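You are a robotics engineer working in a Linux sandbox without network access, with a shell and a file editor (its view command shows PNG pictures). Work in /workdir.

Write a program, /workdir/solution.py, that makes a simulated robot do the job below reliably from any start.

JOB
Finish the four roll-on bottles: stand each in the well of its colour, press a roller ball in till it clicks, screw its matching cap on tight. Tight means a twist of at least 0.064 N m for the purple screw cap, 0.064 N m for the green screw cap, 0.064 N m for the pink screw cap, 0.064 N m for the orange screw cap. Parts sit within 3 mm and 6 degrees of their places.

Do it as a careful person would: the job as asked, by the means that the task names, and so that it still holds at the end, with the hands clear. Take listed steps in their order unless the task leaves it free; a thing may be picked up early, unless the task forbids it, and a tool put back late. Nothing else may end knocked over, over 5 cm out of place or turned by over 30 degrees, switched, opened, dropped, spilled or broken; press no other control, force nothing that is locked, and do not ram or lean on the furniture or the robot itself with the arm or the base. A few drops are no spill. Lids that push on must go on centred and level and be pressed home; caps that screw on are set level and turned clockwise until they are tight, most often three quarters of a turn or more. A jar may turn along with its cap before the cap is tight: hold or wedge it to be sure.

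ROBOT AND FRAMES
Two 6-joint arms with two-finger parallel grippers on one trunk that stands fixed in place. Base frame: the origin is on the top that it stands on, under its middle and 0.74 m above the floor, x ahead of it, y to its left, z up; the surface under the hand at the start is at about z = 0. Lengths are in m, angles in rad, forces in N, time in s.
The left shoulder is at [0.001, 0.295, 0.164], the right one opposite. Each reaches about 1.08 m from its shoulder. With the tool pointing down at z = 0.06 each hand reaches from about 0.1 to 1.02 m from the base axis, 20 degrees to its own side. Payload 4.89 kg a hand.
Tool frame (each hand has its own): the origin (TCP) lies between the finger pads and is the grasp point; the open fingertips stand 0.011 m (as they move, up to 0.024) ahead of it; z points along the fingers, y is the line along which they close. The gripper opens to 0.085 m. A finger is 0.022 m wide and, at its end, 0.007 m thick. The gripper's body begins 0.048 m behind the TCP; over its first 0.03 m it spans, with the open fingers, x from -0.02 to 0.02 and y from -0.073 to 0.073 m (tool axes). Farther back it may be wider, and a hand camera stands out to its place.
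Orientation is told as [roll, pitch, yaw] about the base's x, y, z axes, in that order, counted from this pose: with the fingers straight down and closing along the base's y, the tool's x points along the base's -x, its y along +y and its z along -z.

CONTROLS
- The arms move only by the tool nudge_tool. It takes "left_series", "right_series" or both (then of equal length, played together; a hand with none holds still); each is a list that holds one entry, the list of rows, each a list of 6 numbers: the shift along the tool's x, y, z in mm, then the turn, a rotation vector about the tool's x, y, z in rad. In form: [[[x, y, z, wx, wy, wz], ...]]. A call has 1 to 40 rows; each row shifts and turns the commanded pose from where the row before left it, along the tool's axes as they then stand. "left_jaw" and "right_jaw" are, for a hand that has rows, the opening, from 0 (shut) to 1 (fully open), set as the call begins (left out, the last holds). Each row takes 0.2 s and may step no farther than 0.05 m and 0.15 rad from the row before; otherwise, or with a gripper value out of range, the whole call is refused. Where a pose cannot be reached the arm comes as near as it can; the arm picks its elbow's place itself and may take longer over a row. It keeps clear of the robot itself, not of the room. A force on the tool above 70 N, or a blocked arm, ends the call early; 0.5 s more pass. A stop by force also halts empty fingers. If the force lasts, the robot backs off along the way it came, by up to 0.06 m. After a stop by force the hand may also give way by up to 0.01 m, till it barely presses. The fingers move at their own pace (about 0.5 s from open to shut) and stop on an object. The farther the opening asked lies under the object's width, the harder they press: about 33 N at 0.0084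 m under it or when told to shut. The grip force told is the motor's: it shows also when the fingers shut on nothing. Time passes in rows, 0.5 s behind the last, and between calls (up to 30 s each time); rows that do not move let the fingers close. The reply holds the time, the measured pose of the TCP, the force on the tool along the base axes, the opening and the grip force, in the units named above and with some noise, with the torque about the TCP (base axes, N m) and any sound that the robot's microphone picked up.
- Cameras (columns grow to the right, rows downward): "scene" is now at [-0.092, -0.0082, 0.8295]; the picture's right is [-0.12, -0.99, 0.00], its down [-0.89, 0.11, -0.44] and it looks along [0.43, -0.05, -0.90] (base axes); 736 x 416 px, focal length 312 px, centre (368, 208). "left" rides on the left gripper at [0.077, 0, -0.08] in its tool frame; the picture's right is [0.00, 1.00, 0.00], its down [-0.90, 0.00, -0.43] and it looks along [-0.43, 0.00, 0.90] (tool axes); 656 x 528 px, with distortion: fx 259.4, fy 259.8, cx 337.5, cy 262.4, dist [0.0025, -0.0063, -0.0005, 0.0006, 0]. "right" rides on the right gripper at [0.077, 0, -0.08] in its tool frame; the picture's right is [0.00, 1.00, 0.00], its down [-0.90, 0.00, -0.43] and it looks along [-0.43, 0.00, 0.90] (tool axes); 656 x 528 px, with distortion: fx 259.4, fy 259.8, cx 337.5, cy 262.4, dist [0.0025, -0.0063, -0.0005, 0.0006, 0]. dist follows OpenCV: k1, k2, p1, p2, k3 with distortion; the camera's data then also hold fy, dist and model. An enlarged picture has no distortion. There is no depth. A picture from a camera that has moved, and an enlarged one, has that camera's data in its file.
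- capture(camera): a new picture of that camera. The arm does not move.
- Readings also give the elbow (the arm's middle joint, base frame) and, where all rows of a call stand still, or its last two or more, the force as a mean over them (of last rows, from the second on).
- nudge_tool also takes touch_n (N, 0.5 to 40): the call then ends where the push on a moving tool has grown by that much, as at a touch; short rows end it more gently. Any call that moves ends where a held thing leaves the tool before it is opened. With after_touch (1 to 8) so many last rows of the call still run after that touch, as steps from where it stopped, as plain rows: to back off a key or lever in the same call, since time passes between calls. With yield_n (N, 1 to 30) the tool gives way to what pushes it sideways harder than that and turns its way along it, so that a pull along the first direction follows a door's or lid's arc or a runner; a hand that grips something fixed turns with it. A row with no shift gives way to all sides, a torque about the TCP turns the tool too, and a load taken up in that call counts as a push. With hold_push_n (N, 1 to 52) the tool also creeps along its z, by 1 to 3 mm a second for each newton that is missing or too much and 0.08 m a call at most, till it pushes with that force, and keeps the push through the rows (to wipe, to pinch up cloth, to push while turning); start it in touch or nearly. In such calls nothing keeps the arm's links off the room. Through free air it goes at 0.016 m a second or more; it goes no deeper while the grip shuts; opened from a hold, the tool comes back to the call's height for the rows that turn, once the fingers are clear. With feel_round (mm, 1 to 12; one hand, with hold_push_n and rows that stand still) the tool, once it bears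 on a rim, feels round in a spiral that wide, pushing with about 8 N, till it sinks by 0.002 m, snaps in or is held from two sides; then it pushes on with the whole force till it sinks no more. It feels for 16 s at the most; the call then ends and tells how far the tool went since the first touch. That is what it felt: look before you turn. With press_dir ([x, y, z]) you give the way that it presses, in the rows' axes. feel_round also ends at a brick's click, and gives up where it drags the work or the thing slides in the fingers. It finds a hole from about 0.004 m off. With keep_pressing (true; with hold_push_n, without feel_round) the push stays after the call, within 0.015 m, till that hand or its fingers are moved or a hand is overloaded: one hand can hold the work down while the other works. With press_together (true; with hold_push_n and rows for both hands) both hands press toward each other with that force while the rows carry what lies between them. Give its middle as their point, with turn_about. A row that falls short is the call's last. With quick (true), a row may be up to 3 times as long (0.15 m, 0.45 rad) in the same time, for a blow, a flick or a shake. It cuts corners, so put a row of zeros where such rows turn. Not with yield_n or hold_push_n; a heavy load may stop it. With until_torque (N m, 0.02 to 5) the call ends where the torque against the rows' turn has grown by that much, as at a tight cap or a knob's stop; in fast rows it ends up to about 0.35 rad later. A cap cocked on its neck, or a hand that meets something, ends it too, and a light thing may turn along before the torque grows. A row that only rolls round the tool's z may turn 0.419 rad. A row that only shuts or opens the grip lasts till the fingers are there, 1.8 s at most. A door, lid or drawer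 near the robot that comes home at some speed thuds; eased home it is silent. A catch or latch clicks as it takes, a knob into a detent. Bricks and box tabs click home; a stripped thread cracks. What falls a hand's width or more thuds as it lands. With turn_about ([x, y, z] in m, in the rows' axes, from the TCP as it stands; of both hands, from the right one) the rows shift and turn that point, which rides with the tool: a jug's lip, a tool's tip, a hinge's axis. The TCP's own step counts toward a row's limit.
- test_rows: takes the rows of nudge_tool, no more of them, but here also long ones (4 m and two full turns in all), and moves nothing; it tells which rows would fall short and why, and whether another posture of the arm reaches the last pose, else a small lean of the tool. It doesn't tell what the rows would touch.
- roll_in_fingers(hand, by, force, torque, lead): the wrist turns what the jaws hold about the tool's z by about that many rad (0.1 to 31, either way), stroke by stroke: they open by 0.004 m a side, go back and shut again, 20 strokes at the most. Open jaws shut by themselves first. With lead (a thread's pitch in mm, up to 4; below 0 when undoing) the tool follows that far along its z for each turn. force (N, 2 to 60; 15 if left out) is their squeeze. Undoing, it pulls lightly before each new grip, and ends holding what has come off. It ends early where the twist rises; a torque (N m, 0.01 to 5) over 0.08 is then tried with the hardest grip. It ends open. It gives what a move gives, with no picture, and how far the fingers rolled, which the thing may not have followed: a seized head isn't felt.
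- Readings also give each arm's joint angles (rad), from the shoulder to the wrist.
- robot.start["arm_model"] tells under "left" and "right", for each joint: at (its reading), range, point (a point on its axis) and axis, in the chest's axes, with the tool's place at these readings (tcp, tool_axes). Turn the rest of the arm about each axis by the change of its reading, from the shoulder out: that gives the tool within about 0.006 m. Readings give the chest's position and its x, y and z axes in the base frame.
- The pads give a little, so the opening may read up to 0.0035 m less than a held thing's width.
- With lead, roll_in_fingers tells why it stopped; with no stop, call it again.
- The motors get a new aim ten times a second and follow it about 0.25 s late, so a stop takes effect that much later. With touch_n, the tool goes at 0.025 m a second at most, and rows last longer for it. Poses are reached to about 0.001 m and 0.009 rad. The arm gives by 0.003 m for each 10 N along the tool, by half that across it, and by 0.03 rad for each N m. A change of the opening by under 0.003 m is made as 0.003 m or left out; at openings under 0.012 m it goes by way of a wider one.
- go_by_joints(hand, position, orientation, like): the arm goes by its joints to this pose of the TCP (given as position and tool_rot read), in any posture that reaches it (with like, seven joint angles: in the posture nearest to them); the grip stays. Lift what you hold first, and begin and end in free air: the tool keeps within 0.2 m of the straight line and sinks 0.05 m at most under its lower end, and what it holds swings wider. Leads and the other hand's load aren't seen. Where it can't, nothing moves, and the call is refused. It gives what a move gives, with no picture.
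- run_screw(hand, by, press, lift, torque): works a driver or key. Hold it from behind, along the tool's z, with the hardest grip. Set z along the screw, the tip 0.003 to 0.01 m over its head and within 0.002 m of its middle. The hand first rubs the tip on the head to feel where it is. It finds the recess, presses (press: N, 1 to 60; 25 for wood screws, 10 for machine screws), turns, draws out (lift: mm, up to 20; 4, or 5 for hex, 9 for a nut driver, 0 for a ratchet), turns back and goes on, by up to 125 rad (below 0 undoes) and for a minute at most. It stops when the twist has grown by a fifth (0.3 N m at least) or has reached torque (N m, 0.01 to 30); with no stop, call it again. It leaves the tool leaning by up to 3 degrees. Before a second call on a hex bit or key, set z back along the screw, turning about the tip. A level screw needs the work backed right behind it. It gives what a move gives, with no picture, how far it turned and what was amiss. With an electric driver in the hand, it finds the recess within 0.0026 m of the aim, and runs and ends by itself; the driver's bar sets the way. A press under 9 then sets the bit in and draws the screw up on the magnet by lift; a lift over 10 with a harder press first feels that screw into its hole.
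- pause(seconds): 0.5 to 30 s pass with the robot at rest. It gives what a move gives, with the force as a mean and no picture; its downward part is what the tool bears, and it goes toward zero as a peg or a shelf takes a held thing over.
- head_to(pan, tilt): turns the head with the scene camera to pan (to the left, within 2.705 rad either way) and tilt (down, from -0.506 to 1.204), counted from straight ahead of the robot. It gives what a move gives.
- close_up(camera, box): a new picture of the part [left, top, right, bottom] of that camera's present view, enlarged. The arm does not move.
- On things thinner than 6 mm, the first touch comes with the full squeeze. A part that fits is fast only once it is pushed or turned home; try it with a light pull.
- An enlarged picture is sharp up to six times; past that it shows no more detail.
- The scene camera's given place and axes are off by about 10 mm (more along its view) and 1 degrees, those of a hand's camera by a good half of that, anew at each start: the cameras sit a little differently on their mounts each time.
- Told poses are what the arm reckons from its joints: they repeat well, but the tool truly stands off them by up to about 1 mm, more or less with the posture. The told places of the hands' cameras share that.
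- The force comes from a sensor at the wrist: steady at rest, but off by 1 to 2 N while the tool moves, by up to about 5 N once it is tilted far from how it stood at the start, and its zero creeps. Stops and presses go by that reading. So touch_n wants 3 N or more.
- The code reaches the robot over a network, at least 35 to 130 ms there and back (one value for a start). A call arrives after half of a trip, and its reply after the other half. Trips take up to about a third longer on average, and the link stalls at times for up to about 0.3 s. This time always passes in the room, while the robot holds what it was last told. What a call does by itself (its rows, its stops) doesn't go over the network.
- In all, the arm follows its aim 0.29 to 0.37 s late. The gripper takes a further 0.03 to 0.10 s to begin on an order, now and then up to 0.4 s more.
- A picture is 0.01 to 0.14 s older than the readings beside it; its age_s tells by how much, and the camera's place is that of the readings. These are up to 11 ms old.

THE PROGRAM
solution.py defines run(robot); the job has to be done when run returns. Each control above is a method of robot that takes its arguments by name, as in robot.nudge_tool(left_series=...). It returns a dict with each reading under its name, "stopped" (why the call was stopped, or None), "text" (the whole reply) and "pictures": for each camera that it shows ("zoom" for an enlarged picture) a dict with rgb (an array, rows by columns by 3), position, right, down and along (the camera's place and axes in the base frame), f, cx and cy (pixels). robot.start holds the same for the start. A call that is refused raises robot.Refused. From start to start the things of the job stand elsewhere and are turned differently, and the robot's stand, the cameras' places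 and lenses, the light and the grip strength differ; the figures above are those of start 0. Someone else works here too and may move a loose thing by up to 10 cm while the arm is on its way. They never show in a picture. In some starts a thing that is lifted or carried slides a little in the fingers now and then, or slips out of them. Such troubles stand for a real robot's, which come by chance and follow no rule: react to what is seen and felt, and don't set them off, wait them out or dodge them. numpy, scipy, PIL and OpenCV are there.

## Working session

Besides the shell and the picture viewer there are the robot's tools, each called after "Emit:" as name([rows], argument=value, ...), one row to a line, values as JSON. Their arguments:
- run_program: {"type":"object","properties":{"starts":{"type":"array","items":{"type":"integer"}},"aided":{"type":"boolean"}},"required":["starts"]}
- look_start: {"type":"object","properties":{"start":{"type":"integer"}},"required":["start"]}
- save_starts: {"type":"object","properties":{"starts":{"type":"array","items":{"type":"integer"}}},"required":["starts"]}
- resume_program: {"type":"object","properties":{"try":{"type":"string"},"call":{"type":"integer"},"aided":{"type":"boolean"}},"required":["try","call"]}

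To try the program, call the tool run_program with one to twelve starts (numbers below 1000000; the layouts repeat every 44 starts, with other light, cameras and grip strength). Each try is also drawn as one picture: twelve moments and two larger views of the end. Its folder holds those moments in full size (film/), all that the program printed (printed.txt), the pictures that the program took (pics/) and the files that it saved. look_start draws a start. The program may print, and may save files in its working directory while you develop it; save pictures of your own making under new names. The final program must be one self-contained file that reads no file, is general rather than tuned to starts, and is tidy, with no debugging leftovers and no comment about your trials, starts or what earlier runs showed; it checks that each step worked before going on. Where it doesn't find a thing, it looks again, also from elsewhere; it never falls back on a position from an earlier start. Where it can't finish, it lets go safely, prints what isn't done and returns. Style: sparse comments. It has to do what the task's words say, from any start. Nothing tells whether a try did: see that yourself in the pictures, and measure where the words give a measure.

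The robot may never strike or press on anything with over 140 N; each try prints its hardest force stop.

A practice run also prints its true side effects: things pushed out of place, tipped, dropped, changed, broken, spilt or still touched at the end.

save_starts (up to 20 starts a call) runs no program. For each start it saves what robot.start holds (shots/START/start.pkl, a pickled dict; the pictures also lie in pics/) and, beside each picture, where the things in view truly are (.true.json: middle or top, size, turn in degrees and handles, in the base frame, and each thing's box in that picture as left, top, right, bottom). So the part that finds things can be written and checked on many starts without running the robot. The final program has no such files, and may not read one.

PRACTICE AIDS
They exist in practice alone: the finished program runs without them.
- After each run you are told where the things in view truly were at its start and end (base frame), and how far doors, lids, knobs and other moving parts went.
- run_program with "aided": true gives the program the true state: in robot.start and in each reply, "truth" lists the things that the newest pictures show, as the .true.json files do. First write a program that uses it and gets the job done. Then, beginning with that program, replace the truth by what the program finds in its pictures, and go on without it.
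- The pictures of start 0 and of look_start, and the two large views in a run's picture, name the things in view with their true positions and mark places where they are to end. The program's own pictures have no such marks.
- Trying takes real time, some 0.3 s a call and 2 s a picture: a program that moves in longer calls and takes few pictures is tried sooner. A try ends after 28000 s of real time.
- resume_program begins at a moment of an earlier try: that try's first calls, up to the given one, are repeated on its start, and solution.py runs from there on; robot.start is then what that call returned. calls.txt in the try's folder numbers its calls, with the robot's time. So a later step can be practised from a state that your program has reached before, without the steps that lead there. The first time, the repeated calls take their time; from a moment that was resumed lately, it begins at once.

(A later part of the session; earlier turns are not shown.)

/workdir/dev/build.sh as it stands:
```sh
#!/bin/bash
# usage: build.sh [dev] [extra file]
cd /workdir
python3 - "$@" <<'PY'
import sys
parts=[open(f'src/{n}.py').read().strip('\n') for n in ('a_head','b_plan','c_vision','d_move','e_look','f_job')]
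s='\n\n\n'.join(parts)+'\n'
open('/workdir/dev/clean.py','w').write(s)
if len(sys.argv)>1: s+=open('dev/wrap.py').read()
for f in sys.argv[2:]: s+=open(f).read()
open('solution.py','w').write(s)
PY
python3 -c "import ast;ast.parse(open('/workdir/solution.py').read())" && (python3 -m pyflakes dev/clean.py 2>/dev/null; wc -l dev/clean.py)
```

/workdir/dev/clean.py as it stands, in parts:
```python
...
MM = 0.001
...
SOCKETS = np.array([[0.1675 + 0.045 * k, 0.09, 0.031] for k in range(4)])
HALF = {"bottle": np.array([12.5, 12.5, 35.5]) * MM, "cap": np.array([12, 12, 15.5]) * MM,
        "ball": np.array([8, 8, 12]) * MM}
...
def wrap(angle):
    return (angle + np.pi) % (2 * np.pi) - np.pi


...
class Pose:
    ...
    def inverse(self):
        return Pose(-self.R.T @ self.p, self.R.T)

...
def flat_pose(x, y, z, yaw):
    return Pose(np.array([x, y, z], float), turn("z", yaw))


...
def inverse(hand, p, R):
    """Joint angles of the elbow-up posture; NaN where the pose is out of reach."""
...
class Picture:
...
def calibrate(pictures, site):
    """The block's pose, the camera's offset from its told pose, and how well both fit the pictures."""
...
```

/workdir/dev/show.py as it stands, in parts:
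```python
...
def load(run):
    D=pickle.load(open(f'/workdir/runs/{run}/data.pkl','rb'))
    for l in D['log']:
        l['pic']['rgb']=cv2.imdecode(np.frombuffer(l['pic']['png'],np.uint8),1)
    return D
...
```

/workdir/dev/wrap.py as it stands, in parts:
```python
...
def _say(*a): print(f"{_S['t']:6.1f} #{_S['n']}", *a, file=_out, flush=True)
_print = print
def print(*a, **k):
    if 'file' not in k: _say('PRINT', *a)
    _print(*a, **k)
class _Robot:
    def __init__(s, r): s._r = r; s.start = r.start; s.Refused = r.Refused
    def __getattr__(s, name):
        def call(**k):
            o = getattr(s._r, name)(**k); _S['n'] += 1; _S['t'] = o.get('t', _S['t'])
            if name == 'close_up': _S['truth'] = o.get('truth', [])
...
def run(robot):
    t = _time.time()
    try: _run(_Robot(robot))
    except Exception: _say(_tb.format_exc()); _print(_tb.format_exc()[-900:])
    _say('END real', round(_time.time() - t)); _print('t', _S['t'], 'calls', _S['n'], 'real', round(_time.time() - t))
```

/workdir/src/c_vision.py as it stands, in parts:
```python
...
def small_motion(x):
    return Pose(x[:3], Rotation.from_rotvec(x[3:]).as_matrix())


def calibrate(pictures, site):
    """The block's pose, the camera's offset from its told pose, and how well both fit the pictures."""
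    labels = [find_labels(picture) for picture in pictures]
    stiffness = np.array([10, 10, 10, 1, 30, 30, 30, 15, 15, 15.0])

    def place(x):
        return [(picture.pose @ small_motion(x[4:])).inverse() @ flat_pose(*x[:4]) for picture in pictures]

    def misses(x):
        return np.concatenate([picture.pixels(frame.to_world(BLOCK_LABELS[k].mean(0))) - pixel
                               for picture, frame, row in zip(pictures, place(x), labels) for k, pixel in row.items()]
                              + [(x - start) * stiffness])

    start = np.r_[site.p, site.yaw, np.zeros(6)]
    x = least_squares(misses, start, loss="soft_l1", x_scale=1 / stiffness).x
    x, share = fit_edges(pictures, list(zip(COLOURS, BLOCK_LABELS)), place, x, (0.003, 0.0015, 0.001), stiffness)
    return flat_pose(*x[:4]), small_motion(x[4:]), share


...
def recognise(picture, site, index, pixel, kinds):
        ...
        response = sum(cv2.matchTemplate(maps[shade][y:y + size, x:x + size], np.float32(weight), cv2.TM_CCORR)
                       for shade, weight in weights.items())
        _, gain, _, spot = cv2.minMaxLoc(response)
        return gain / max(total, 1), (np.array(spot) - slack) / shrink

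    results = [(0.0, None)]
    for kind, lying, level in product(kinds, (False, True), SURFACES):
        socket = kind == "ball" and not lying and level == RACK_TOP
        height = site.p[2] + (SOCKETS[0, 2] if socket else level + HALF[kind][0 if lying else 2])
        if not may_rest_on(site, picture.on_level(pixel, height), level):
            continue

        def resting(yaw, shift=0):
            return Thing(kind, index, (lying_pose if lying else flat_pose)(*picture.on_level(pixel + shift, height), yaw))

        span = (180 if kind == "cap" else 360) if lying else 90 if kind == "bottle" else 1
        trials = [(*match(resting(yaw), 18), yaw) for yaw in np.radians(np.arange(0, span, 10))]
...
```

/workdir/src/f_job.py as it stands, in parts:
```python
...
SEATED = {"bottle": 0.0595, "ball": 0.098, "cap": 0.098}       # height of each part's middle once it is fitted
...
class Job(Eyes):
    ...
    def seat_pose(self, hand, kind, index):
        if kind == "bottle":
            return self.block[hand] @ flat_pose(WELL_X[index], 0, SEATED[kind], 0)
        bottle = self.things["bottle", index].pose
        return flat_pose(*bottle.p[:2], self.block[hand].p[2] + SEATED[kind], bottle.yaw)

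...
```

```bash
cd /workdir; ls runs | tail -8; ls runs/019_start0 | head -20; sed -n 1,60p runs/019_start1/log.txt | cut -c1-220
```

```text
017_start8
017_start9
018_start45
018_start46
018_start50
018_start71
019_start0
019_start1
calls.txt
film
film.png
log.txt
pics
printed.txt
recs.pkl
solution.py
   2.1 #3   view left True [ -0. -28.  48.]
   4.7 #6   view left True [ -0. -28.  48.]
   7.2 #9   view left True [ -0. -28.  48.]
   9.7 #12   view left True [ -0. -28.  48.]
   9.7 #13 calibrate 4 [290.7 -14.8  -0.9] -94.16 [-3.5  2.4 -1. ] [ 0.1 -0.1  0.4] 0.97
  14.8 #17   view right True [  0. -28.  48.]
  17.3 #20   view right True [  0. -28.  48.]
  19.8 #23   view right True [  0. -28.  48.]
  22.4 #26   view right True [  0. -28.  48.]
  22.4 #27 calibrate 4 [290.7 -14.3 -53.3] -93.9 [  1.5 -19.4  46.1] [-0.1 -0.2 -0.3] 1.0
  28.2 #31   view left True [  0. 190.   0.]
  28.2 #32 leaflet 0.79 (array([-0.3,  0.9, -0.9]), np.float64(-0.6))
  28.2 #32 search [('bottle', 0), ('bottle', 1), ('bottle', 2), ('bottle', 3), ('cap', 0), ('cap', 1), ('cap', 2), ('cap', 3)]
  30.8 #34   view left True [-250.   -0.    0.]
  30.8 #36   see ('purple cap', 'lying') 0.48 err [ 91.2 298.2  35.1] tilt 90
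  30.8 #37   see ('purple bottle', 'lying') 0.9 err [ 0.3 -0.4 -1.4] tilt 90
  30.8 #38   see ('green cap', 'lying') 0.57 err [-108.1  455.9   47.1] tilt 90
  30.8 #39   see ('green bottle', 'upright') 0.9 err [-1.1  0.3 -1.4] tilt 0
  30.8 #40   see ('pink bottle', 'lying') 0.42 err [-155.9    1.4   -1.4] tilt 90
  30.8 #41   see ('pink bottle', 'lying') 0.19 err [ -94.5 -549.    10.6] tilt 90
  30.8 #42   see ('pink cap', 'lying') 0.59 err [-28.7 176.9  35.1] tilt 90
  30.8 #43   see ('pink cap', 'lying') 0.4 err [-13.1 278.1  35.1] tilt 90
  30.8 #44   see ('orange cap', 'lying') 0.76 err [-1.4  2.1 -0.9] tilt 90
  30.8 #45   see ('orange bottle', 'lying') 0.54 err [-0.1 -0.3 -1.4] tilt 90
  30.8 #46   see ('orange cap', 'lying') 0.44 err [-163.9   31.1   35.1] tilt 90
  37.3 #48   view right True [220.   0.   0.]
  37.3 #50   see ('purple cap', 'lying') 0.95 err [ -0.7   0.4 -53.3] tilt 90
  37.3 #51   see ('green cap', 'lying') 0.83 err [  0.5   1.  -53.3] tilt 90
  37.3 #52   see ('green bottle', 'upright') 0.9 err [ -1.3  -0.2 -53.8] tilt 0
  37.3 #53   see ('pink cap', 'lying') 0.98 err [ -0.9   0.1 -53.3] tilt 90
  37.3 #54   see ('pink cap', 'lying') 0.32 err [-15.2 260.5 -17.3] tilt 90
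  37.3 #55   see ('pink bottle', 'upright') 0.09 err [ 366.6 -964.1  -30.8] tilt 90
  37.3 #56   see ('pink bottle', 'upright') 0.11 err [ 286.1 -919.3  -30.8] tilt 90
  37.3 #57   see ('orange cap', 'lying') 0.15 err [ 361.3 -424.   -65.3] tilt 90
  37.3 #58   see ('orange cap', 'lying') 0.52 err [  1.    1.7 -53.3] tilt 90
  37.3 #59   see ('orange bottle', 'lying') 0.08 err [ 574.8 -656.3  -53.8] tilt 90
  37.3 #60   see ('orange bottle', 'lying') 0.2 err [ 566.5 -699.6  -53.8] tilt 90
  43.4 #62   view right True [   0. -150.    0.]
  43.4 #64   see ('pink bottle', 'lying') 0.4 err [-156.2   -0.8  -53.8] tilt 90
  43.4 #65   see ('pink bottle', 'lying') 0.05 err [ 291.2 -865.4  -53.8] tilt 90
  43.4 #66   see ('pink cap', 'lying') 0.2 err [ -9.9 245.4 -17.3] tilt 90
  43.4 #67   see ('pink bottle', 'lying') 0.9 err [ -1.6  -0.8 -53.8] tilt 90
  43.4 #68   see ('orange bottle', 'lying') 0.93 err [ -1.   -0.6 -53.8] tilt 90
  43.4 #69   see ('orange cap', 'lying') 0.68 err [  0.8  -0.1 -53.3] tilt 90
  43.4 #69 bring_home ('bottle', 1)
  43.4 #69   plan green bottle upright seat left cost 0.6 down -1.0 cpu 0.0
  50.9 #74   see ('green bottle', 'upright') 0.87 err [-0.3 -0.8 -1.4] tilt 0
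  50.9 #76   see ('purple cap', 'upright') 0.13 err [ 96.  277.2  38.6] tilt 90
  50.9 #77   see ('green cap', 'upright') 0.34 err [-91.9 429.6  50.6] tilt 90
  50.9 #78   see ('pink bottle', 'upright') 0.13 err [ -90.1 -352.8   69.6] tilt 90
  50.9 #79   see ('pink cap', 'lying') 0.58 err [-28.4 143.5  -0.9] tilt 90
  50.9 #80   see ('pink bottle', 'upright') 0.22 err [ -99.5 -529.7   33.6] tilt 90
  50.9 #81   see ('orange cap', 'lying') 0.5 err [-163.5   -1.2   -0.9] tilt 90
  50.9 #81   plan green bottle upright seat left cost 0.2 down -1.0 cpu 0.0
  64.3 #85   see ('green bottle', 'upright') 0.83 err [-0.3 -1.  -1.4] tilt 0
  64.3 #87   see ('purple cap', 'lying') 0.56 err [100.5 280.9  35.1] tilt 90
  64.3 #88   see ('green cap', 'upright') 0.35 err [-93.5 443.6  50.6] tilt 90
  64.3 #89   see ('pink cap', 'lying') 0.88 err [-0.2 -0.2 -0.9] tilt 90
  64.3 #90   see ('pink cap', 'lying') 0.35 err [-20.1 158.8  35.1] tilt 90
  64.3 #91   see ('pink cap', 'lying') 0.44 err [ -8.  261.7  35.1] tilt 90
```

```bash
cd /workdir; python3 - <<'E'
import re
p='src/c_vision.py'; s=open(p).read()
s=s.replace("stiffness = np.array([10, 10, 10, 1, 30, 30, 30, 15, 15, 15.0])","stiffness = np.array([10, 10, 1, 30, 30, 30, 15, 15, 15.0])")
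s=s.replace("""        return [(picture.pose @ small_motion(x[4:])).inverse() @ flat_pose(*x[:4]) for picture in pictures]""","""        return [(picture.pose @ small_motion(x[3:])).inverse() @ flat_pose(x[0], x[1], 0, x[2]) for picture in pictures]""")
s=s.replace("start = np.r_[site.p, site.yaw, np.zeros(6)]","start = np.r_[site.p[:2], site.yaw, np.zeros(6)]")
s=s.replace("return flat_pose(*x[:4]), small_motion(x[4:]), share","return flat_pose(x[0], x[1], 0, x[2]), small_motion(x[3:]), share")
s=s.replace("height = site.p[2] + (SOCKETS[0, 2] if socket else level + HALF[kind][0 if lying else 2])","height = SOCKETS[0, 2] if socket else level + HALF[kind][0 if lying else 2]")
open(p,'w').write(s)
p='src/f_job.py'; s=open(p).read()
s=s.replace("self.block[hand].p[2] + SEATED[kind]","SEATED[kind]")
open(p,'w').write(s)
p='dev/wrap.py'; s=open(p).read()
s=s.replace("""    if 'file' not in k: _say('PRINT', *a)
    _print(*a, **k)""","""    if 'file' not in k:
        _say('PRINT', *a); _S['prints'] = _S.get('prints', 0) + 1
        _print(f"{_S['t']:.0f}s #{_S['n']}", *a, **k)
        if _S['prints'] >= _LIMIT: raise _Abort()
    else: _print(*a, **k)
class _Abort(BaseException): pass
_LIMIT = 3""")
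s=s.replace("""    except Exception: _say(_tb""","""    except _Abort: _print('aborted')
    except Exception: _say(_tb""")
open(p,'w').write(s)
E
cat dev/show.py; cat dev/v1.py | head -30; dev/build.sh dev
```

```text
import pickle,sys,re,cv2,numpy as np
def load(run):
    D=pickle.load(open(f'/workdir/runs/{run}/data.pkl','rb'))
    for l in D['log']:
        l['pic']['rgb']=cv2.imdecode(np.frombuffer(l['pic']['png'],np.uint8),1)
    return D
def sheet(ims,cols,w,out,labels=None):
    t=[]
    for i,im in enumerate(ims):
        h=int(w*528/656); s=min(w/im.shape[1],h/im.shape[0]); r=cv2.resize(im,None,fx=s,fy=s,interpolation=cv2.INTER_AREA)
        c=np.zeros((h,w,3),np.uint8); c[:min(h,r.shape[0]),:min(w,r.shape[1])]=r[:h,:w]
        if labels: cv2.putText(c,labels[i],(3,13),0,0.42,(0,0,0),3); cv2.putText(c,labels[i],(3,13),0,0.42,(255,255,0),1)
        t.append(c)
    while len(t)%cols: t.append(np.zeros_like(t[0]))
    cv2.imwrite(out,np.vstack([np.hstack(t[i:i+cols]) for i in range(0,len(t),cols)])[...,::-1])
if __name__=='__main__':
    L=[l for r in sys.argv[1].split(',') for l in load(r)['log'] if re.search(sys.argv[2],l['tag'])]
    print(len(L))
    sheet([l['pic']['rgb'] for l in L],int(sys.argv[3]),int(sys.argv[4]),'dev/m.png',[l['cam'][0]+' '+l['tag'] for l in L])
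import sys,time; sys.path.insert(0,'dev')
from show import *
exec(''.join(open(f'src/{n}.py').read() for n in ('a_head','b_plan','c_vision')))
np.set_printoptions(suppress=True,precision=2,linewidth=200)
IDX={'lav':0,'pur':0,'min':1,'gre':1,'ros':2,'pin':2,'ora':3}
def pic(c,m=None):
    R=Rotation.from_matrix(np.c_[c['right'],c['down'],c['along']]).as_matrix(); P=Pose(np.array(c['position']),R)
    return Picture(c['rgb'],P@m if m else P,c['f'],np.array([c['cx'],c['cy']])-.5)
def truthof(T,kind,i):
    for t in T:
        if {'bottle':'oil bottle','cap':'screw cap'}[kind] in t['name'] and IDX[t['name'][:3]]==i: return t
def draw(p,t,im=None):
    im=p.rgb.copy() if im is None else im
    for sh,pts in patches(t,p.pose.p):
        cv2.polylines(im,[cv2.convexHull(p.project(t.pose.to_world(pts)).round().astype(np.int32))],True,(255,255,0) if sh!='glass' else (0,255,255),2)
    a=p.project(t.pose.to_world([[0,0,0],[0,0,0.03]])).astype(int); cv2.arrowedLine(im,tuple(a[0]),tuple(a[1]),(255,0,0),3)
    return im
if __name__=='__main__':
  ims=[];lab=[];maps=[]
  for r in (45,46,71):
    D=load(f'018_start{r}'); L=D['log']
    p=pic(L[0]['pic']); site=block_from_labels(p,find_labels(p)); print(r,'scene',len(find_labels(p)),site.p/MM,np.degrees(site.yaw),[t for t in L[0]['truth'] if 'leaf' in t['name']][0]['centre'])
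    for h in SIDE:
        P=[pic(l['pic']) for l in L if l['cam']==h and re.match('cal[0123] zoom',l['tag'])]
        t=time.time(); blk,m,sh=calibrate(P,site); print(' ',h,[len(find_labels(p)) for p in P],blk.p/MM,np.degrees(blk.yaw).round(2),m.p/MM,np.degrees(Rotation.from_matrix(m.R).as_rotvec()),round(sh,2),round(time.time()-t,2))
        for l in L:
            if l['cam']==h and re.match('cal9 wide',l['tag']):
                t=time.time(); lf,c=find_leaflet(pic(l['pic'],m),blk); T=[t for t in L[0]['truth'] if 'leaf' in t['name']][0]
                e=(flat_pose(*T['centre'][:2],0,np.radians(T['yaw']))@flat_pose(0,-0.0965,0,0)).inverse()@lf
                print('    leaflet',l['tag'],e.p/MM,np.degrees(e.yaw).round(1),round(c,2),round(time.time()-t,2))
1476 dev/clean.py
```

```bash
cd /workdir; cat > dev/c3.py <<'E'
import sys; sys.path.insert(0,'/workdir/dev')
from clean import *
import pickle
def recs(d):
    f=open(f'/workdir/runs/{d}/recs.pkl','rb')
    while True:
        try: yield pickle.load(f)
        except EOFError: return
def pic(r): return Picture(cv2.imdecode(np.frombuffer(r['png'],np.uint8),1), Pose(*r['pose']), r['f'], r['centre'])
if __name__=='__main__':
    np.set_printoptions(suppress=True, precision=2)
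    for d in sys.argv[1:]:
        R=[r for r in recs(d) if r['tag']=='cal']
        for n in sorted({r['n'] for r in R}):
            g=[r for r in R if r['n']==n]
            b,m,sh=calibrate([pic(r) for r in g],Pose(*g[0]['site']))
            T=[t for t in g[0]['truth'] if 'block' in t['name'] or 'holder' in t['name']]
            print(d,n,b.p/MM,np.degrees(b.yaw).round(2),m.p/MM,np.degrees(Rotation.from_matrix(m.R).as_rotvec()),round(sh,2),[(t['name'],t['centre'],t['yaw']) for t in T])
E
python3 dev/c3.py 019_start0 019_start1
```

```text
019_start0 13 [293.91 -34.74   0.  ] -75.23 [-5.58  2.47  6.39] [0.49 0.48 0.18] 1.0 [('capping block', [0.294, -0.034, 0.03], -75.0)]
019_start0 29 [294.52 -33.59   0.  ] -75.09 [-0.61  1.71 -0.01] [ 0.8  -0.1  -0.43] 0.97 [('capping block', [0.294, -0.034, 0.03], -75.0)]
019_start1 13 [290.75 -14.81   0.  ] -94.16 [-3.52  2.79 -1.83] [ 0.1  -0.1   0.36] 0.97 [('capping block', [0.291, -0.014, 0.03], -94.0)]
019_start1 27 [290.71 -14.29   0.  ] -93.98 [ 1.67  4.4  -1.84] [ 0.04 -0.26 -0.23] 0.99 [('capping block', [0.291, -0.014, 0.03], -94.0)]
```

Emit:
run_program(starts=[0,1,2,3], aided=true)

```text
start 0: the program ran to its end; ended at 350 s after 373 calls; force stops 0; side effects: none; picture: runs/020_start0/film.png
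truly, at the start (base frame, m): lavender oil bottle middle [0.419, 0.008, 0.048], turned 155.0 degrees; mint oil bottle middle [0.16, 0.242, 0.048], turned -170.0 degrees; rose oil bottle middle [0.189, 0.057, 0.048], turned -145.0 degrees; orange oil bottle middle [0.183, 0.112, 0.048], turned 33.0 degrees; roller ball middle [0.424, -0.173, 0.031], turned -75.0 degrees; purple screw cap middle [0.322, -0.36, 0.024], turned -87.0 degrees; roller ball middle [0.436, -0.216, 0.031], turned -75.0 degrees; green screw cap middle [0.248, -0.125, 0.024], turned 116.0 degrees; roller ball middle [0.447, -0.26, 0.031], turned -75.0 degrees; pink screw cap middle [0.413, -0.298, 0.024], turned -82.0 degrees; roller ball middle [0.459, -0.303, 0.031], turned -75.0 degrees; orange screw cap middle [0.366, -0.037, 0.024], turned 137.0 degrees; roll-on bottle leaflet middle [0.576, 0.033, 0.133], turned -72.0 degrees; capping block middle [0.294, -0.034, 0.03], turned -75.0 degrees; grey work board middle [0.313, -0.029, 0.014], turned -75.0 degrees
truly, at the end (base frame, m): lavender oil bottle middle [0.273, 0.047, 0.06], turned 105.0 degrees; mint oil bottle middle [0.287, -0.007, 0.06], turned -165.0 degrees; rose oil bottle middle [0.301, -0.061, 0.06], turned -165.0 degrees; orange oil bottle middle [0.315, -0.115, 0.06], turned 15.0 degrees; roller ball middle [0.273, 0.047, 0.098], turned -30.0 degrees; purple screw cap middle [0.319, -0.361, 0.024], turned -165.0 degrees; roller ball middle [0.287, -0.007, 0.098], turned -60.0 degrees; green screw cap middle [0.245, -0.126, 0.024], turned -161.0 degrees; roller ball middle [0.447, -0.26, 0.031], turned -75.0 degrees; pink screw cap middle [0.412, -0.301, 0.024], turned -127.0 degrees; roller ball middle [0.459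, -0.303, 0.031], turned -75.0 degrees; orange screw cap middle [0.363, -0.037, 0.024], turned -176.0 degrees; linen towel middle [-0.069, -0.735, 0.232], its own corners [[0.065, -0.686, 0.094], [-0.2, -0.761, 0.098], [-0.195, -0.783, 0.146], [0.07, -0.71, 0.149]], 7% lying open
186s #171 roller ball: the left arm fell short of its goal
187s #175 roller ball: it is no longer where it was
347s #373 roller ball: it was not found
aborted
t 347.2 calls 373 real 781

start 1: the program ran to its end; ended at 86 s after 249 calls; force stops 0; side effects: none; picture: runs/020_start1/film.png
truly, at the start (base frame, m): lavender oil bottle middle [0.228, 0.389, 0.013], turned 161.0 degrees; mint oil bottle middle [0.377, -0.019, 0.048], turned 79.0 degrees; rose oil bottle middle [0.382, 0.389, 0.013], turned 180.0 degrees; orange oil bottle middle [0.125, 0.192, 0.013], turned 33.0 degrees; roller ball middle [0.369, -0.188, 0.031], turned -94.0 degrees; purple screw cap middle [0.176, -0.218, 0.024], turned 48.0 degrees; roller ball middle [0.366, -0.233, 0.031], turned -94.0 degrees; green screw cap middle [0.367, -0.426, 0.012], turned 78.0 degrees; roller ball middle [0.363, -0.278, 0.031], turned -94.0 degrees; pink screw cap middle [0.284, -0.198, 0.024], turned 16.0 degrees; roller ball middle [0.359, -0.322, 0.031], turned -94.0 degrees; orange screw cap middle [0.415, -0.11, 0.024], turned 36.0 degrees; roll-on bottle leaflet middle [0.576, -0.065, 0.133], turned -90.0 degrees; capping block middle [0.291, -0.014, 0.03], turned -94.0 degrees; grey work board middle [0.311, -0.016, 0.014], turned -94.0 degrees
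truly, at the end (base frame, m): lavender oil bottle middle [0.228, 0.389, 0.013], turned 161.0 degrees; mint oil bottle middle [0.293, 0.013, 0.06], turned 86.0 degrees; rose oil bottle middle [0.382, 0.389, 0.013], turned 180.0 degrees; orange oil bottle middle [0.125, 0.192, 0.013], turned 33.0 degrees; roller ball middle [0.369, -0.188, 0.031], turned -94.0 degrees; purple screw cap middle [0.176, -0.218, 0.024], turned 48.0 degrees; roller ball middle [0.366, -0.233, 0.031], turned -94.0 degrees; green screw cap middle [0.367, -0.426, 0.012], turned 78.0 degrees; roller ball middle [0.363, -0.278, 0.031], turned -94.0 degrees; pink screw cap middle [0.284, -0.198, 0.024], turned 16.0 degrees; roller ball middle [0.359, -0.322, 0.031], turned -94.0 degrees; orange screw cap middle [0.415, -0.11, 0.024], turned 36.0 degrees; capping block middle [0.291, -0.014, 0.03], turned -94.0 degrees; grey work board middle [0.311, -0.016, 0.014], turned -94.0 degrees; roll-on bottle leaflet middle [0.576, -0.065, 0.133], turned -90.0 degrees
63s #129 purple bottle: no way to it was found
63s #189 purple bottle: no way to it was found
63s #249 purple bottle: no way to it was found
aborted
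t 63.2 calls 249 real 192

start 2: the program ran to its end; ended at 619 s after 481 calls; force stops 0; side effects: ro rose cap is still touched; picture: runs/020_start2/film.png
truly, at the start (base frame, m): lavender oil bottle middle [0.291, 0.34, 0.048], turned -126.0 degrees; mint oil bottle middle [0.126, 0.115, 0.048], turned -73.0 degrees; rose oil bottle middle [0.329, 0.448, 0.013], turned -23.0 degrees; orange oil bottle middle [0.32, 0.138, 0.048], turned 146.0 degrees; roller ball middle [0.249, -0.113, 0.031], turned -102.0 degrees; purple screw cap middle [0.297, -0.058, 0.024], turned 31.0 degrees; roller ball middle [0.239, -0.157, 0.031], turned -102.0 degrees; green screw cap middle [0.073, -0.088, 0.024], turned 16.0 degrees; roller ball middle [0.229, -0.201, 0.031], turned -102.0 degrees; pink screw cap middle [0.283, -0.004, 0.024], turned 25.0 degrees; roller ball middle [0.22, -0.245, 0.031], turned -102.0 degrees; orange screw cap middle [0.017, -0.242, 0.024], turned 31.0 degrees; roll-on bottle leaflet middle [0.463, -0.042, 0.133], turned -100.0 degrees; capping block middle [0.197, 0.07, 0.03], turned -102.0 degrees; grey work board middle [0.217, 0.065, 0.014], turned -102.0 degrees
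truly, at the end (base frame, m): lavender oil bottle middle [0.215, 0.152, 0.06], turned -105.0 degrees; mint oil bottle middle [0.203, 0.097, 0.06], turned -105.0 degrees; rose oil bottle middle [0.191, 0.042, 0.06], turned -102.0 degrees; orange oil bottle middle [0.179, -0.013, 0.06], turned 168.0 degrees; purple screw cap middle [0.215, 0.152, 0.098], turned -126.0 degrees; green screw cap middle [0.203, 0.097, 0.098], turned -94.0 degrees; roller ball middle [0.191, 0.042, 0.098], turned -57.0 degrees; pink screw cap middle [0.192, 0.038, 0.156], turned -8.0 degrees; roller ball middle [0.179, -0.013, 0.098], turned -54.0 degrees; orange screw cap middle [0.017, -0.242, 0.024], turned 31.0 degrees; capping block middle [0.197, 0.07, 0.03], turned -102.0 degrees; grey work board middle [0.217, 0.065, 0.014], turned -102.0 degrees; roll-on bottle leaflet middle [0.463, -0.042, 0.133], turned -100.0 degrees
102s #100 green bottle: it met the rim of its seat
591s #456 pink cap: it met the rim of its seat
619s #481 pink cap: it met the rim of its seat
aborted
t 619.2 calls 481 real 1376

start 3: the program ran to its end; ended at 241 s after 245 calls; force stops 0; side effects: none; picture: runs/020_start3/film.png
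truly, at the start (base frame, m): lavender oil bottle middle [0.306, 0.125, 0.048], turned -20.0 degrees; mint oil bottle middle [0.203, 0.068, 0.048], turned 92.0 degrees; rose oil bottle middle [0.486, 0.193, 0.048], turned 39.0 degrees; orange oil bottle middle [0.442, -0.055, 0.048], turned 43.0 degrees; roller ball middle [0.364, -0.278, 0.031], turned -97.0 degrees; purple screw cap middle [0.384, -0.443, 0.024], turned -162.0 degrees; roller ball middle [0.358, -0.322, 0.031], turned -97.0 degrees; green screw cap middle [0.43, 0.008, 0.024], turned 171.0 degrees; roller ball middle [0.353, -0.367, 0.031], turned -97.0 degrees; pink screw cap middle [0.239, -0.324, 0.024], turned -119.0 degrees; roller ball middle [0.347, -0.412, 0.031], turned -97.0 degrees; orange screw cap middle [0.3, -0.502, 0.012], turned 130.0 degrees; roll-on bottle leaflet middle [0.58, -0.163, 0.133], turned -98.0 degrees; capping block middle [0.295, -0.1, 0.03], turned -97.0 degrees; grey work board middle [0.315, -0.103, 0.014], turned -97.0 degrees
truly, at the end (base frame, m): lavender oil bottle middle [0.305, -0.017, 0.06], turned -7.0 degrees; mint oil bottle middle [0.299, -0.073, 0.06], turned 83.0 degrees; rose oil bottle middle [0.292, -0.128, 0.06], turned -7.0 degrees; orange oil bottle middle [0.284, -0.184, 0.06], turned -7.0 degrees; roller ball middle [0.305, -0.017, 0.098], turned -44.0 degrees; purple screw cap middle [0.382, -0.444, 0.024], turned -141.0 degrees; roller ball middle [0.299, -0.073, 0.098], turned -45.0 degrees; green screw cap middle [0.428, 0.01, 0.024], turned 145.0 degrees; roller ball middle [0.353, -0.367, 0.031], turned -97.0 degrees; pink screw cap middle [0.237, -0.325, 0.024], turned -153.0 degrees; roller ball middle [0.347, -0.412,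 0.031], turned -97.0 degrees; orange screw cap middle [0.3, -0.502, 0.012], turned 130.0 degrees; capping block middle [0.295, -0.1, 0.03], turned -97.0 degrees; grey work board middle [0.315, -0.103, 0.014], turned -97.0 degrees; roll-on bottle leaflet middle [0.58, -0.163, 0.133], turned -98.0 degrees
96s #116 pink bottle: it is no longer where it was
161s #177 orange bottle: it met the rim of its seat
241s #245 roller ball: the left arm fell short of its goal
aborted
t 240.6 calls 245 real 590
```

```bash
cd /workdir; cat > dev/lg.sh <<'E'
#!/bin/bash
# usage: lg.sh run [from call] [to call]
awk -v a=${2:-0} -v b=${3:-99999} '{n=substr($2,2)+0} n>=a && n<=b' runs/$1/log.txt | grep -vE "see .* 0\.[0-6][0-9]* (err|no)|see None" | sed -E "s/np.float64//g; s/\(array//; s/ +/ /g; s/'//g" | cut -c1-${W:-200}
E
chmod +x dev/lg.sh; dev/lg.sh 020_start2 30 330
```

```text
 32.8 #31 view left True [ -0. 190. 0.]
 32.8 #32 leaflet 0.83 ([0.3, 1.1, 0. ]), (0.3))
 32.8 #32 search [(bottle, 0), (bottle, 1), (bottle, 2), (bottle, 3), (cap, 0), (cap, 1), (cap, 2), (cap, 3)]
 35.5 #34 view left True [-250. -0. 0.]
 35.5 #36 see (purple cap, lying) 0.92 err [-0.6 0.2 0. ] tilt 90
 35.5 #37 see (purple bottle, upright) 0.71 err [-0.7 0.1 -0.5] tilt 0
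 35.5 #38 see (purple bottle, upright) 0.73 err [-0.7 0.1 -0.5] tilt 0
 35.5 #40 see (green bottle, upright) 0.89 err [ 0.2 0.4 -0.5] tilt 0
 35.5 #42 see (pink cap, lying) 0.71 err [ 50.2 453.1 -12. ] tilt 90
 35.5 #44 see (pink cap, lying) 0.88 err [-0.4 0.4 0. ] tilt 90
 35.5 #45 see (orange bottle, upright) 0.92 err [-0.4 0.1 -0.5] tilt 0
 43.5 #47 view right True [220. -0. 0.]
 43.5 #49 see (green cap, lying) 0.9 err [-1.1 0.6 0. ] tilt 90
 43.5 #52 see (orange cap, lying) 0.94 err [-0.1 -0. 0. ] tilt 90
 50.9 #57 view left True [ -0. -150. 0.]
 50.9 #59 see (pink bottle, lying) 0.81 err [-1.2 0.4 -0.5] tilt 90
 50.9 #62 bring_home (bottle, 0)
 50.9 #62 plan purple bottle upright seat right cost 1.0 down -1.0 cpu 0.0
 61.2 #67 see (purple bottle, upright) 0.92 err [-0.6 0.2 -0.5] tilt 0
 61.2 #70 plan purple bottle upright seat right cost -1.4 down -1.0 cpu 0.0
 67.1 #72 r 12 {touch_n: 7} [289.9 340. 69.5] F [-0.2, 0.0, 0.9] Tz 0.02 w 0.0409 []
 69.8 #74 stand_bottle right
 72.0 #77 held purple bottle shift [ 0.6 -0. -0.4] deg 0.1 share 0.98 prior err [-0.2 0.7 0.9] tilt 0 fit err [-0.4 0.1 1.3] tilt 0
 78.1 #79 r 18 {touch_n: 9} [214.7 152.1 81.9] F [-0.3, 0.3, 1.5] Tz 0.01 w 0.0249 [stopped in row 18 (right hand): the force on the tool changed by as much as was asked; the]
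 78.1 #79 lowered to 0.3
 80.8 #82 seated purple bottle [0. 0.6 0. ] 0.0 1.0 err [-0.3 0.6 -0.5] tilt 0
 80.8 #82 bring_home (bottle, 1)
 80.8 #82 plan green bottle upright seat right cost 0.4 down -1.0 cpu 0.0
 85.9 #87 see (green bottle, upright) 0.87 err [-0.4 0.6 -0.5] tilt 0
 85.9 #90 plan green bottle upright seat right cost -1.3 down -1.0 cpu 0.0
 92.0 #92 r 12 {touch_n: 7} [125.7 115.6 69.6] F [-0.2, 0.3, 1.1] Tz 0.02 w 0.0409 []
 94.7 #94 stand_bottle right
 96.8 #97 held green bottle shift [ 2.6 0. -3.1] deg 0.8 share 0.77 prior err [-0.1 0.6 -0.1] tilt 0 fit err [-0.6 -1.9 3. ] tilt 0
 100.2 #99 r 18 {touch_n: 9} [203.3 99.6 102. ] F [-0.7, -2.6, -0.4] Tz -0.02 w 0.0249 [stopped in row 7 (right hand): the force on the tool changed by as much as was asked; the ]
 101.6 #100 PRINT green bottle: it met the rim of its seat
 101.6 #100 empty_hands
 101.6 #100 put_down right shift
 111.7 #106 r 11 {touch_n: 4} [258.4 274.8 69.5] F [-0.3, 0.5, 1.1] Tz 0.02 w 0.0249 [stopped in row 9 (right hand): the force on the tool changed by as much as was asked; the ]
 114.4 #108 plan green bottle upright seat right cost -1.4 down -1.0 cpu 0.0
 116.0 #110 see (green bottle, upright) 0.93 err [-0.9 0.7 -0.5] tilt 0
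 116.0 #118 plan green bottle upright seat right cost -1.4 down -1.0 cpu 0.0
 124.6 #120 r 12 {touch_n: 7} [256.7 274. 69.2] F [-0.3, 0.1, 1.0] Tz 0.03 w 0.042 []
 127.4 #122 stand_bottle right
 129.8 #125 held green bottle shift [-0.5 -0. 0.3] deg 0.1 share 1.0 prior err [-0.1 0.2 0.6] tilt 0 fit err [0. 0.7 0.3] tilt 0
 135.9 #127 r 18 {touch_n: 9} [203.2 97.3 81.4] F [-0.2, -0.3, 1.6] Tz 0.04 w 0.0249 [stopped in row 18 (right hand): the force on the tool changed by as much as was asked; the]
 135.9 #127 lowered to 0.3
 138.6 #130 seated green bottle [0.3 0.6 0. ] 0.0 1.0 err [ 0. -0. -0.5] tilt 0
 138.6 #130 bring_home (bottle, 3)
 138.6 #130 plan orange bottle upright seat right cost 0.3 down -1.0 cpu 0.0
 140.2 #132 see (orange bottle, upright) 0.9 err [-0.4 0.5 -0.5] tilt 0
 140.2 #140 plan orange bottle upright seat right cost -1.4 down -1.0 cpu 0.0
 148.6 #142 r 12 {touch_n: 7} [319.6 138.5 69.6] F [0.3, -0.1, 1.0] Tz 0.03 w 0.0409 []
 151.5 #144 stand_bottle right
 153.8 #147 held orange bottle shift [-0.3 -0. 0.1] deg 0.2 share 1.0 prior err [ 0.3 0.7 -0.6] tilt 0 fit err [ 0.3 0.9 -0.7] tilt 0
 159.6 #149 r 18 {touch_n: 9} [179.3 -11.4 81.5] F [-0.1, 0.2, 1.4] Tz 0.02 w 0.0249 [stopped in row 18 (right hand): the force on the tool changed by as much as was asked; the]
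 159.6 #149 lowered to -0.2
 162.3 #152 seated orange bottle [0.2 0.5 0. ] 0.0 0.97 err [-0.1 0.5 -0.5] tilt 0
 162.3 #152 bring_home (bottle, 2)
 162.3 #152 plan pink bottle lying tip left cost 1.6 down -0.79 cpu 0.0
 168.3 #157 see (pink bottle, lying) 0.85 err [-0.8 -0.6 -0.5] tilt 90
 168.3 #158 plan pink bottle lying tip left cost -0.6 down -0.79 cpu 0.0
 173.1 #160 l 12 {touch_n: 7} [334.7 462.5 28.7] F [-0.2, 0.2, -1.2] Tz 0.07 w 0.0412 []
 175.8 #162 put_down left tip
 184.9 #166 l 11 {touch_n: 4} [356. 326. 63.9] F [0.1, 1.1, 0.9] Tz 0.1 w 0.0249 [stopped in row 10 (left hand): the force on the tool changed by as much as was asked; the ]
 187.6 #168 plan pink bottle upright seat left cost 0.5 down -1.0 cpu 0.0
 190.7 #171 see (pink bottle, upright) 0.92 err [-0.4 0. -0.5] tilt 0
 190.7 #173 plan pink bottle upright seat left cost -1.2 down -1.0 cpu 0.0
 196.0 #175 l 12 {touch_n: 7} [363.5 340.1 69. ] F [-0.1, 0.8, -0.3] Tz 0.01 w 0.042 []
 199.5 #177 stand_bottle left
 202.7 #180 held pink bottle shift [ 0.3 -0. 0.2] deg 0.2 share 1.0 prior err [-0.7 0.6 0.2] tilt 0 fit err [-1. 0.7 0. ] tilt 0
 208.7 #182 l 18 {touch_n: 9} [191. 42.4 81. ] F [0.0, 0.7, 0.7] Tz 0.02 w 0.0249 [stopped in row 18 (left hand): the force on the tool changed by as much as was asked; the ]
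 208.7 #182 lowered to -0.1
 211.8 #185 seated pink bottle [-0.4 -0.9 0. ] 3.5 0.84 err [-0.7 -0.3 -0.5] tilt 0
 211.8 #185 bring_home (ball, 0)
 211.8 #185 plan roller ball upright seat left cost 1.1 down -1.0 cpu 0.1
 215.7 #188 see (roller ball, upright) 0.83 err [-0.2 0.8 0. ] tilt 0
 215.7 #192 plan roller ball upright seat left cost -0.8 down -1.0 cpu 0.0
 221.9 #194 l 12 {touch_n: 7} [ 249.2 -113. 54.8] F [0.1, 0.2, 0.1] Tz 0.01 w 0.0299 []
 224.6 #196 press_ball left
 227.1 #199 held roller ball shift [ 0.7 0. -0.2] deg 0.7 share 0.46 prior err [-0.7 0.8 -0.3] tilt 1 fit err [-1.1 1.4 -0.1] tilt 1
 227.1 #200 seated purple bottle [0.2 0.8 0. ] 0.1 0.95 err [-0.1 0.8 -0.5] tilt 0
 231.8 #202 l 13 {touch_n: 6} [215.6 152.5 122.8] F [-0.3, 0.4, 0.5] Tz 0.01 w 0.0139 [stopped in row 13 (left hand): the force on the tool changed by as much as was asked; the ]
 231.8 #202 lowered to 1.0
 233.8 #203 l 6 {hold_push_n: 22} [216.2 151.5 121.5] F [-1.8, 2.1, 20.9] Tz 0.01 w 0.0139 [heard: snap]
 237.3 #205 bring_home (ball, 1)
 237.3 #205 plan roller ball upright seat left cost 1.2 down -1.0 cpu 0.0
 240.0 #208 see (roller ball, upright) 0.79 err [0.2 1.1 0. ] tilt 0
 240.0 #211 plan roller ball upright seat left cost -0.8 down -1.0 cpu 0.0
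 245.5 #213 l 11 {touch_n: 7} [ 238.9 -155.6 55.4] F [0.0, 0.1, -0.4] Tz 0.0 w 0.0284 []
 248.2 #215 press_ball left
 250.7 #218 held roller ball shift [-8.5 0. 10.7] deg 15.8 share 0.54 prior err [-0.2 1.1 -0.2] tilt 1 fit err [ 4.4 -6.1 -10.9] tilt 1
 250.7 #219 seated green bottle [0.4 0.8 0. ] 0.1 0.95 err [ 0.1 0. -0.5] tilt 0
 255.7 #221 l 13 {touch_n: 6} [203.1 97.9 123.8] F [0.5, 0.9, 1.4] Tz 0.03 w 0.0139 [stopped in row 13 (left hand): the force on the tool changed by as much as was asked; the ]
 255.7 #221 lowered to 1.1
 257.6 #222 l 6 {hold_push_n: 22} [203.9 97.4 122.4] F [-1.7, 2.6, 20.8] Tz 0.03 w 0.0139 [heard: snap]
 261.2 #224 bring_home (ball, 2)
 261.2 #224 plan roller ball upright seat left cost 1.2 down -1.0 cpu 0.0
 265.9 #229 see (roller ball, upright) 0.78 err [-0.6 0.7 0. ] tilt 0
 265.9 #232 plan roller ball upright seat left cost -0.8 down -1.0 cpu 0.0
 271.3 #234 l 11 {touch_n: 7} [ 229.3 -199.9 54.2] F [-0.2, 0.5, 0.0] Tz 0.01 w 0.0284 []
 274.3 #236 press_ball left
 276.6 #239 held roller ball shift [ 6.8 0. -6.8] deg 16.8 share 0.45 prior err [-0.5 0.4 0.3] tilt 1 fit err [-3.8 6.4 7.1] tilt 1
 276.6 #240 seated pink bottle [-0.3 0.4 0. ] 0.0 0.88 err [-0.6 0.9 -0.5] tilt 0
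 281.6 #242 l 13 {touch_n: 6} [190.6 42.7 122.3] F [-0.1, 0.6, 0.8] Tz 0.02 w 0.0139 [stopped in row 13 (left hand): the force on the tool changed by as much as was asked; the ]
 281.6 #242 lowered to 0.9
 283.5 #243 l 6 {hold_push_n: 22} [191.1 42.4 121. ] F [-0.8, 3.6, 20.5] Tz 0.01 w 0.0139 [heard: snap]
 287.0 #245 bring_home (ball, 3)
 287.0 #245 plan roller ball upright seat left cost 1.1 down -1.0 cpu 0.0
 289.5 #248 see (roller ball, upright) 0.78 err [-0.1 1. 0. ] tilt 0
 289.5 #251 plan roller ball upright seat left cost -0.8 down -1.0 cpu 0.0
 294.9 #253 l 11 {touch_n: 7} [ 219.9 -244.1 54.9] F [-0.1, 0.3, -0.2] Tz 0.02 w 0.0307 []
 297.6 #255 press_ball left
 299.9 #258 held roller ball shift [-6.3 0. 7.5] deg 19.5 share 0.45 prior err [-0.8 1.1 0.3] tilt 0 fit err [ 2.6 -4.1 -7.2] tilt 0
 299.9 #259 seated orange bottle [0.1 0.6 0. ] 0.1 0.95 err [-0.2 0.5 -0.5] tilt 0
 304.9 #261 l 13 {touch_n: 6} [179.4 -11.4 122.9] F [-0.1, 0.3, 0.6] Tz 0.01 w 0.0139 [stopped in row 13 (left hand): the force on the tool changed by as much as was asked; the ]
 304.9 #261 lowered to 1.0
 306.8 #262 l 6 {hold_push_n: 22} [179.4 -12.4 121.5] F [-1.1, 2.7, 22.3] Tz 0.01 w 0.0139 [heard: snap]
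 310.0 #264 bring_home (cap, 0)
 310.0 #264 plan purple cap lying tip left cost 1.5 down -0.79 cpu 0.1
 312.1 #267 see (purple cap, lying) 0.86 err [-0.6 0.5 -0. ] tilt 90
 312.1 #269 plan purple cap lying tip left cost -0.3 down -0.79 cpu 0.1
 317.6 #271 l 11 {touch_n: 7} [303.9 -68.9 40.5] F [-1.0, 2.1, 0.2] Tz 0.09 w 0.0403 []
 320.3 #273 put_down left tip
 329.7 #277 l 10 {touch_n: 4} [337.8 206.7 40.6] F [-0.5, 1.1, 1.3] Tz 0.06 w 0.0235 [stopped in row 10 (left hand): the force on the tool changed by as much as was asked; the ]
 332.4 #279 plan purple cap upright seat left cost 0.5 down -1.0 cpu 0.1
 336.8 #282 see (purple cap, upright) 0.93 err [-1.4 -0.1 -0.5] tilt 0
 336.8 #287 plan purple cap upright seat left cost -1.4 down -1.0 cpu 0.1
 343.3 #289 l 11 {touch_n: 7} [336.6 222.4 45.9] F [0.3, 0.4, -0.3] Tz 0.02 w 0.0409 []
 346.0 #291 screw_cap left
 347.9 #294 held purple cap shift [-0.2 -0. 1. ] deg 1.1 share 0.79 prior err [-0.8 0.5 0.3] tilt 1 fit err [-0.7 0.4 -0.7] tilt 1
 347.9 #295 seated purple bottle [0.4 0.3 0. ] 0.3 0.84 err [-0.9 0.3 -0.5] tilt 0
 353.4 #297 l 20 {touch_n: 4} [215.8 152.1 122.5] F [-0.3, 0.4, 0.6] Tz 0.01 w 0.0235 [stopped in row 17 (left hand): the force on the tool changed by as much as was asked; the ]
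 353.4 #297 lowered to 6.1
 364.4 #302 l 23 {until_torque: 0.12} [215.1 152.3 118.3] F [-0.2, 0.7, -0.6] Tz 0.03 w 0.0235 []
 376.5 #307 l 23 {until_torque: 0.12} [215. 151.9 116.4] F [-0.4, -0.2, 0.1] Tz 0.02 w 0.0241 []
 385.6 #312 l 23 {until_torque: 0.12} [215.2 152.5 117.3] F [-1.0, 0.1, 0.0] Tz -0.1 w 0.0235 [stopped in row 9 (left hand): the torque grew by the amount asked; the commanded pose is n]
 390.1 #315 bring_home (cap, 1)
 390.1 #315 view right False [180.6 -88.2 24. ]
 390.1 #315 view right False [180.6 -88.2 24. ]
 390.1 #315 view right False [180.6 -88.2 24. ]
 393.6 #317 view left True [180.6 -88.2 24. ]
 393.6 #318 see (green cap, lying) 0.87 err [-0.5 0.5 -0. ] tilt 90
 400.1 #321 view left True [180.5 -87.6 24. ]
 400.1 #322 see (green cap, lying) 0.93 err [-0.8 0.2 -0. ] tilt 90
 400.1 #322 plan green cap lying shift left cost 1.0 down -0.97 cpu 0.1
 405.6 #325 see (green cap, lying) 0.83 err [-0.7 1. -0. ] tilt 90
 405.6 #328 plan green cap lying shift left cost -1.0 down -0.97 cpu 0.1
 412.0 #330 l 12 {touch_n: 7} [ 73.5 -90.9 41.7] F [-0.3, 0.9, 0.1] Tz 0.03 w 0.04 []
```

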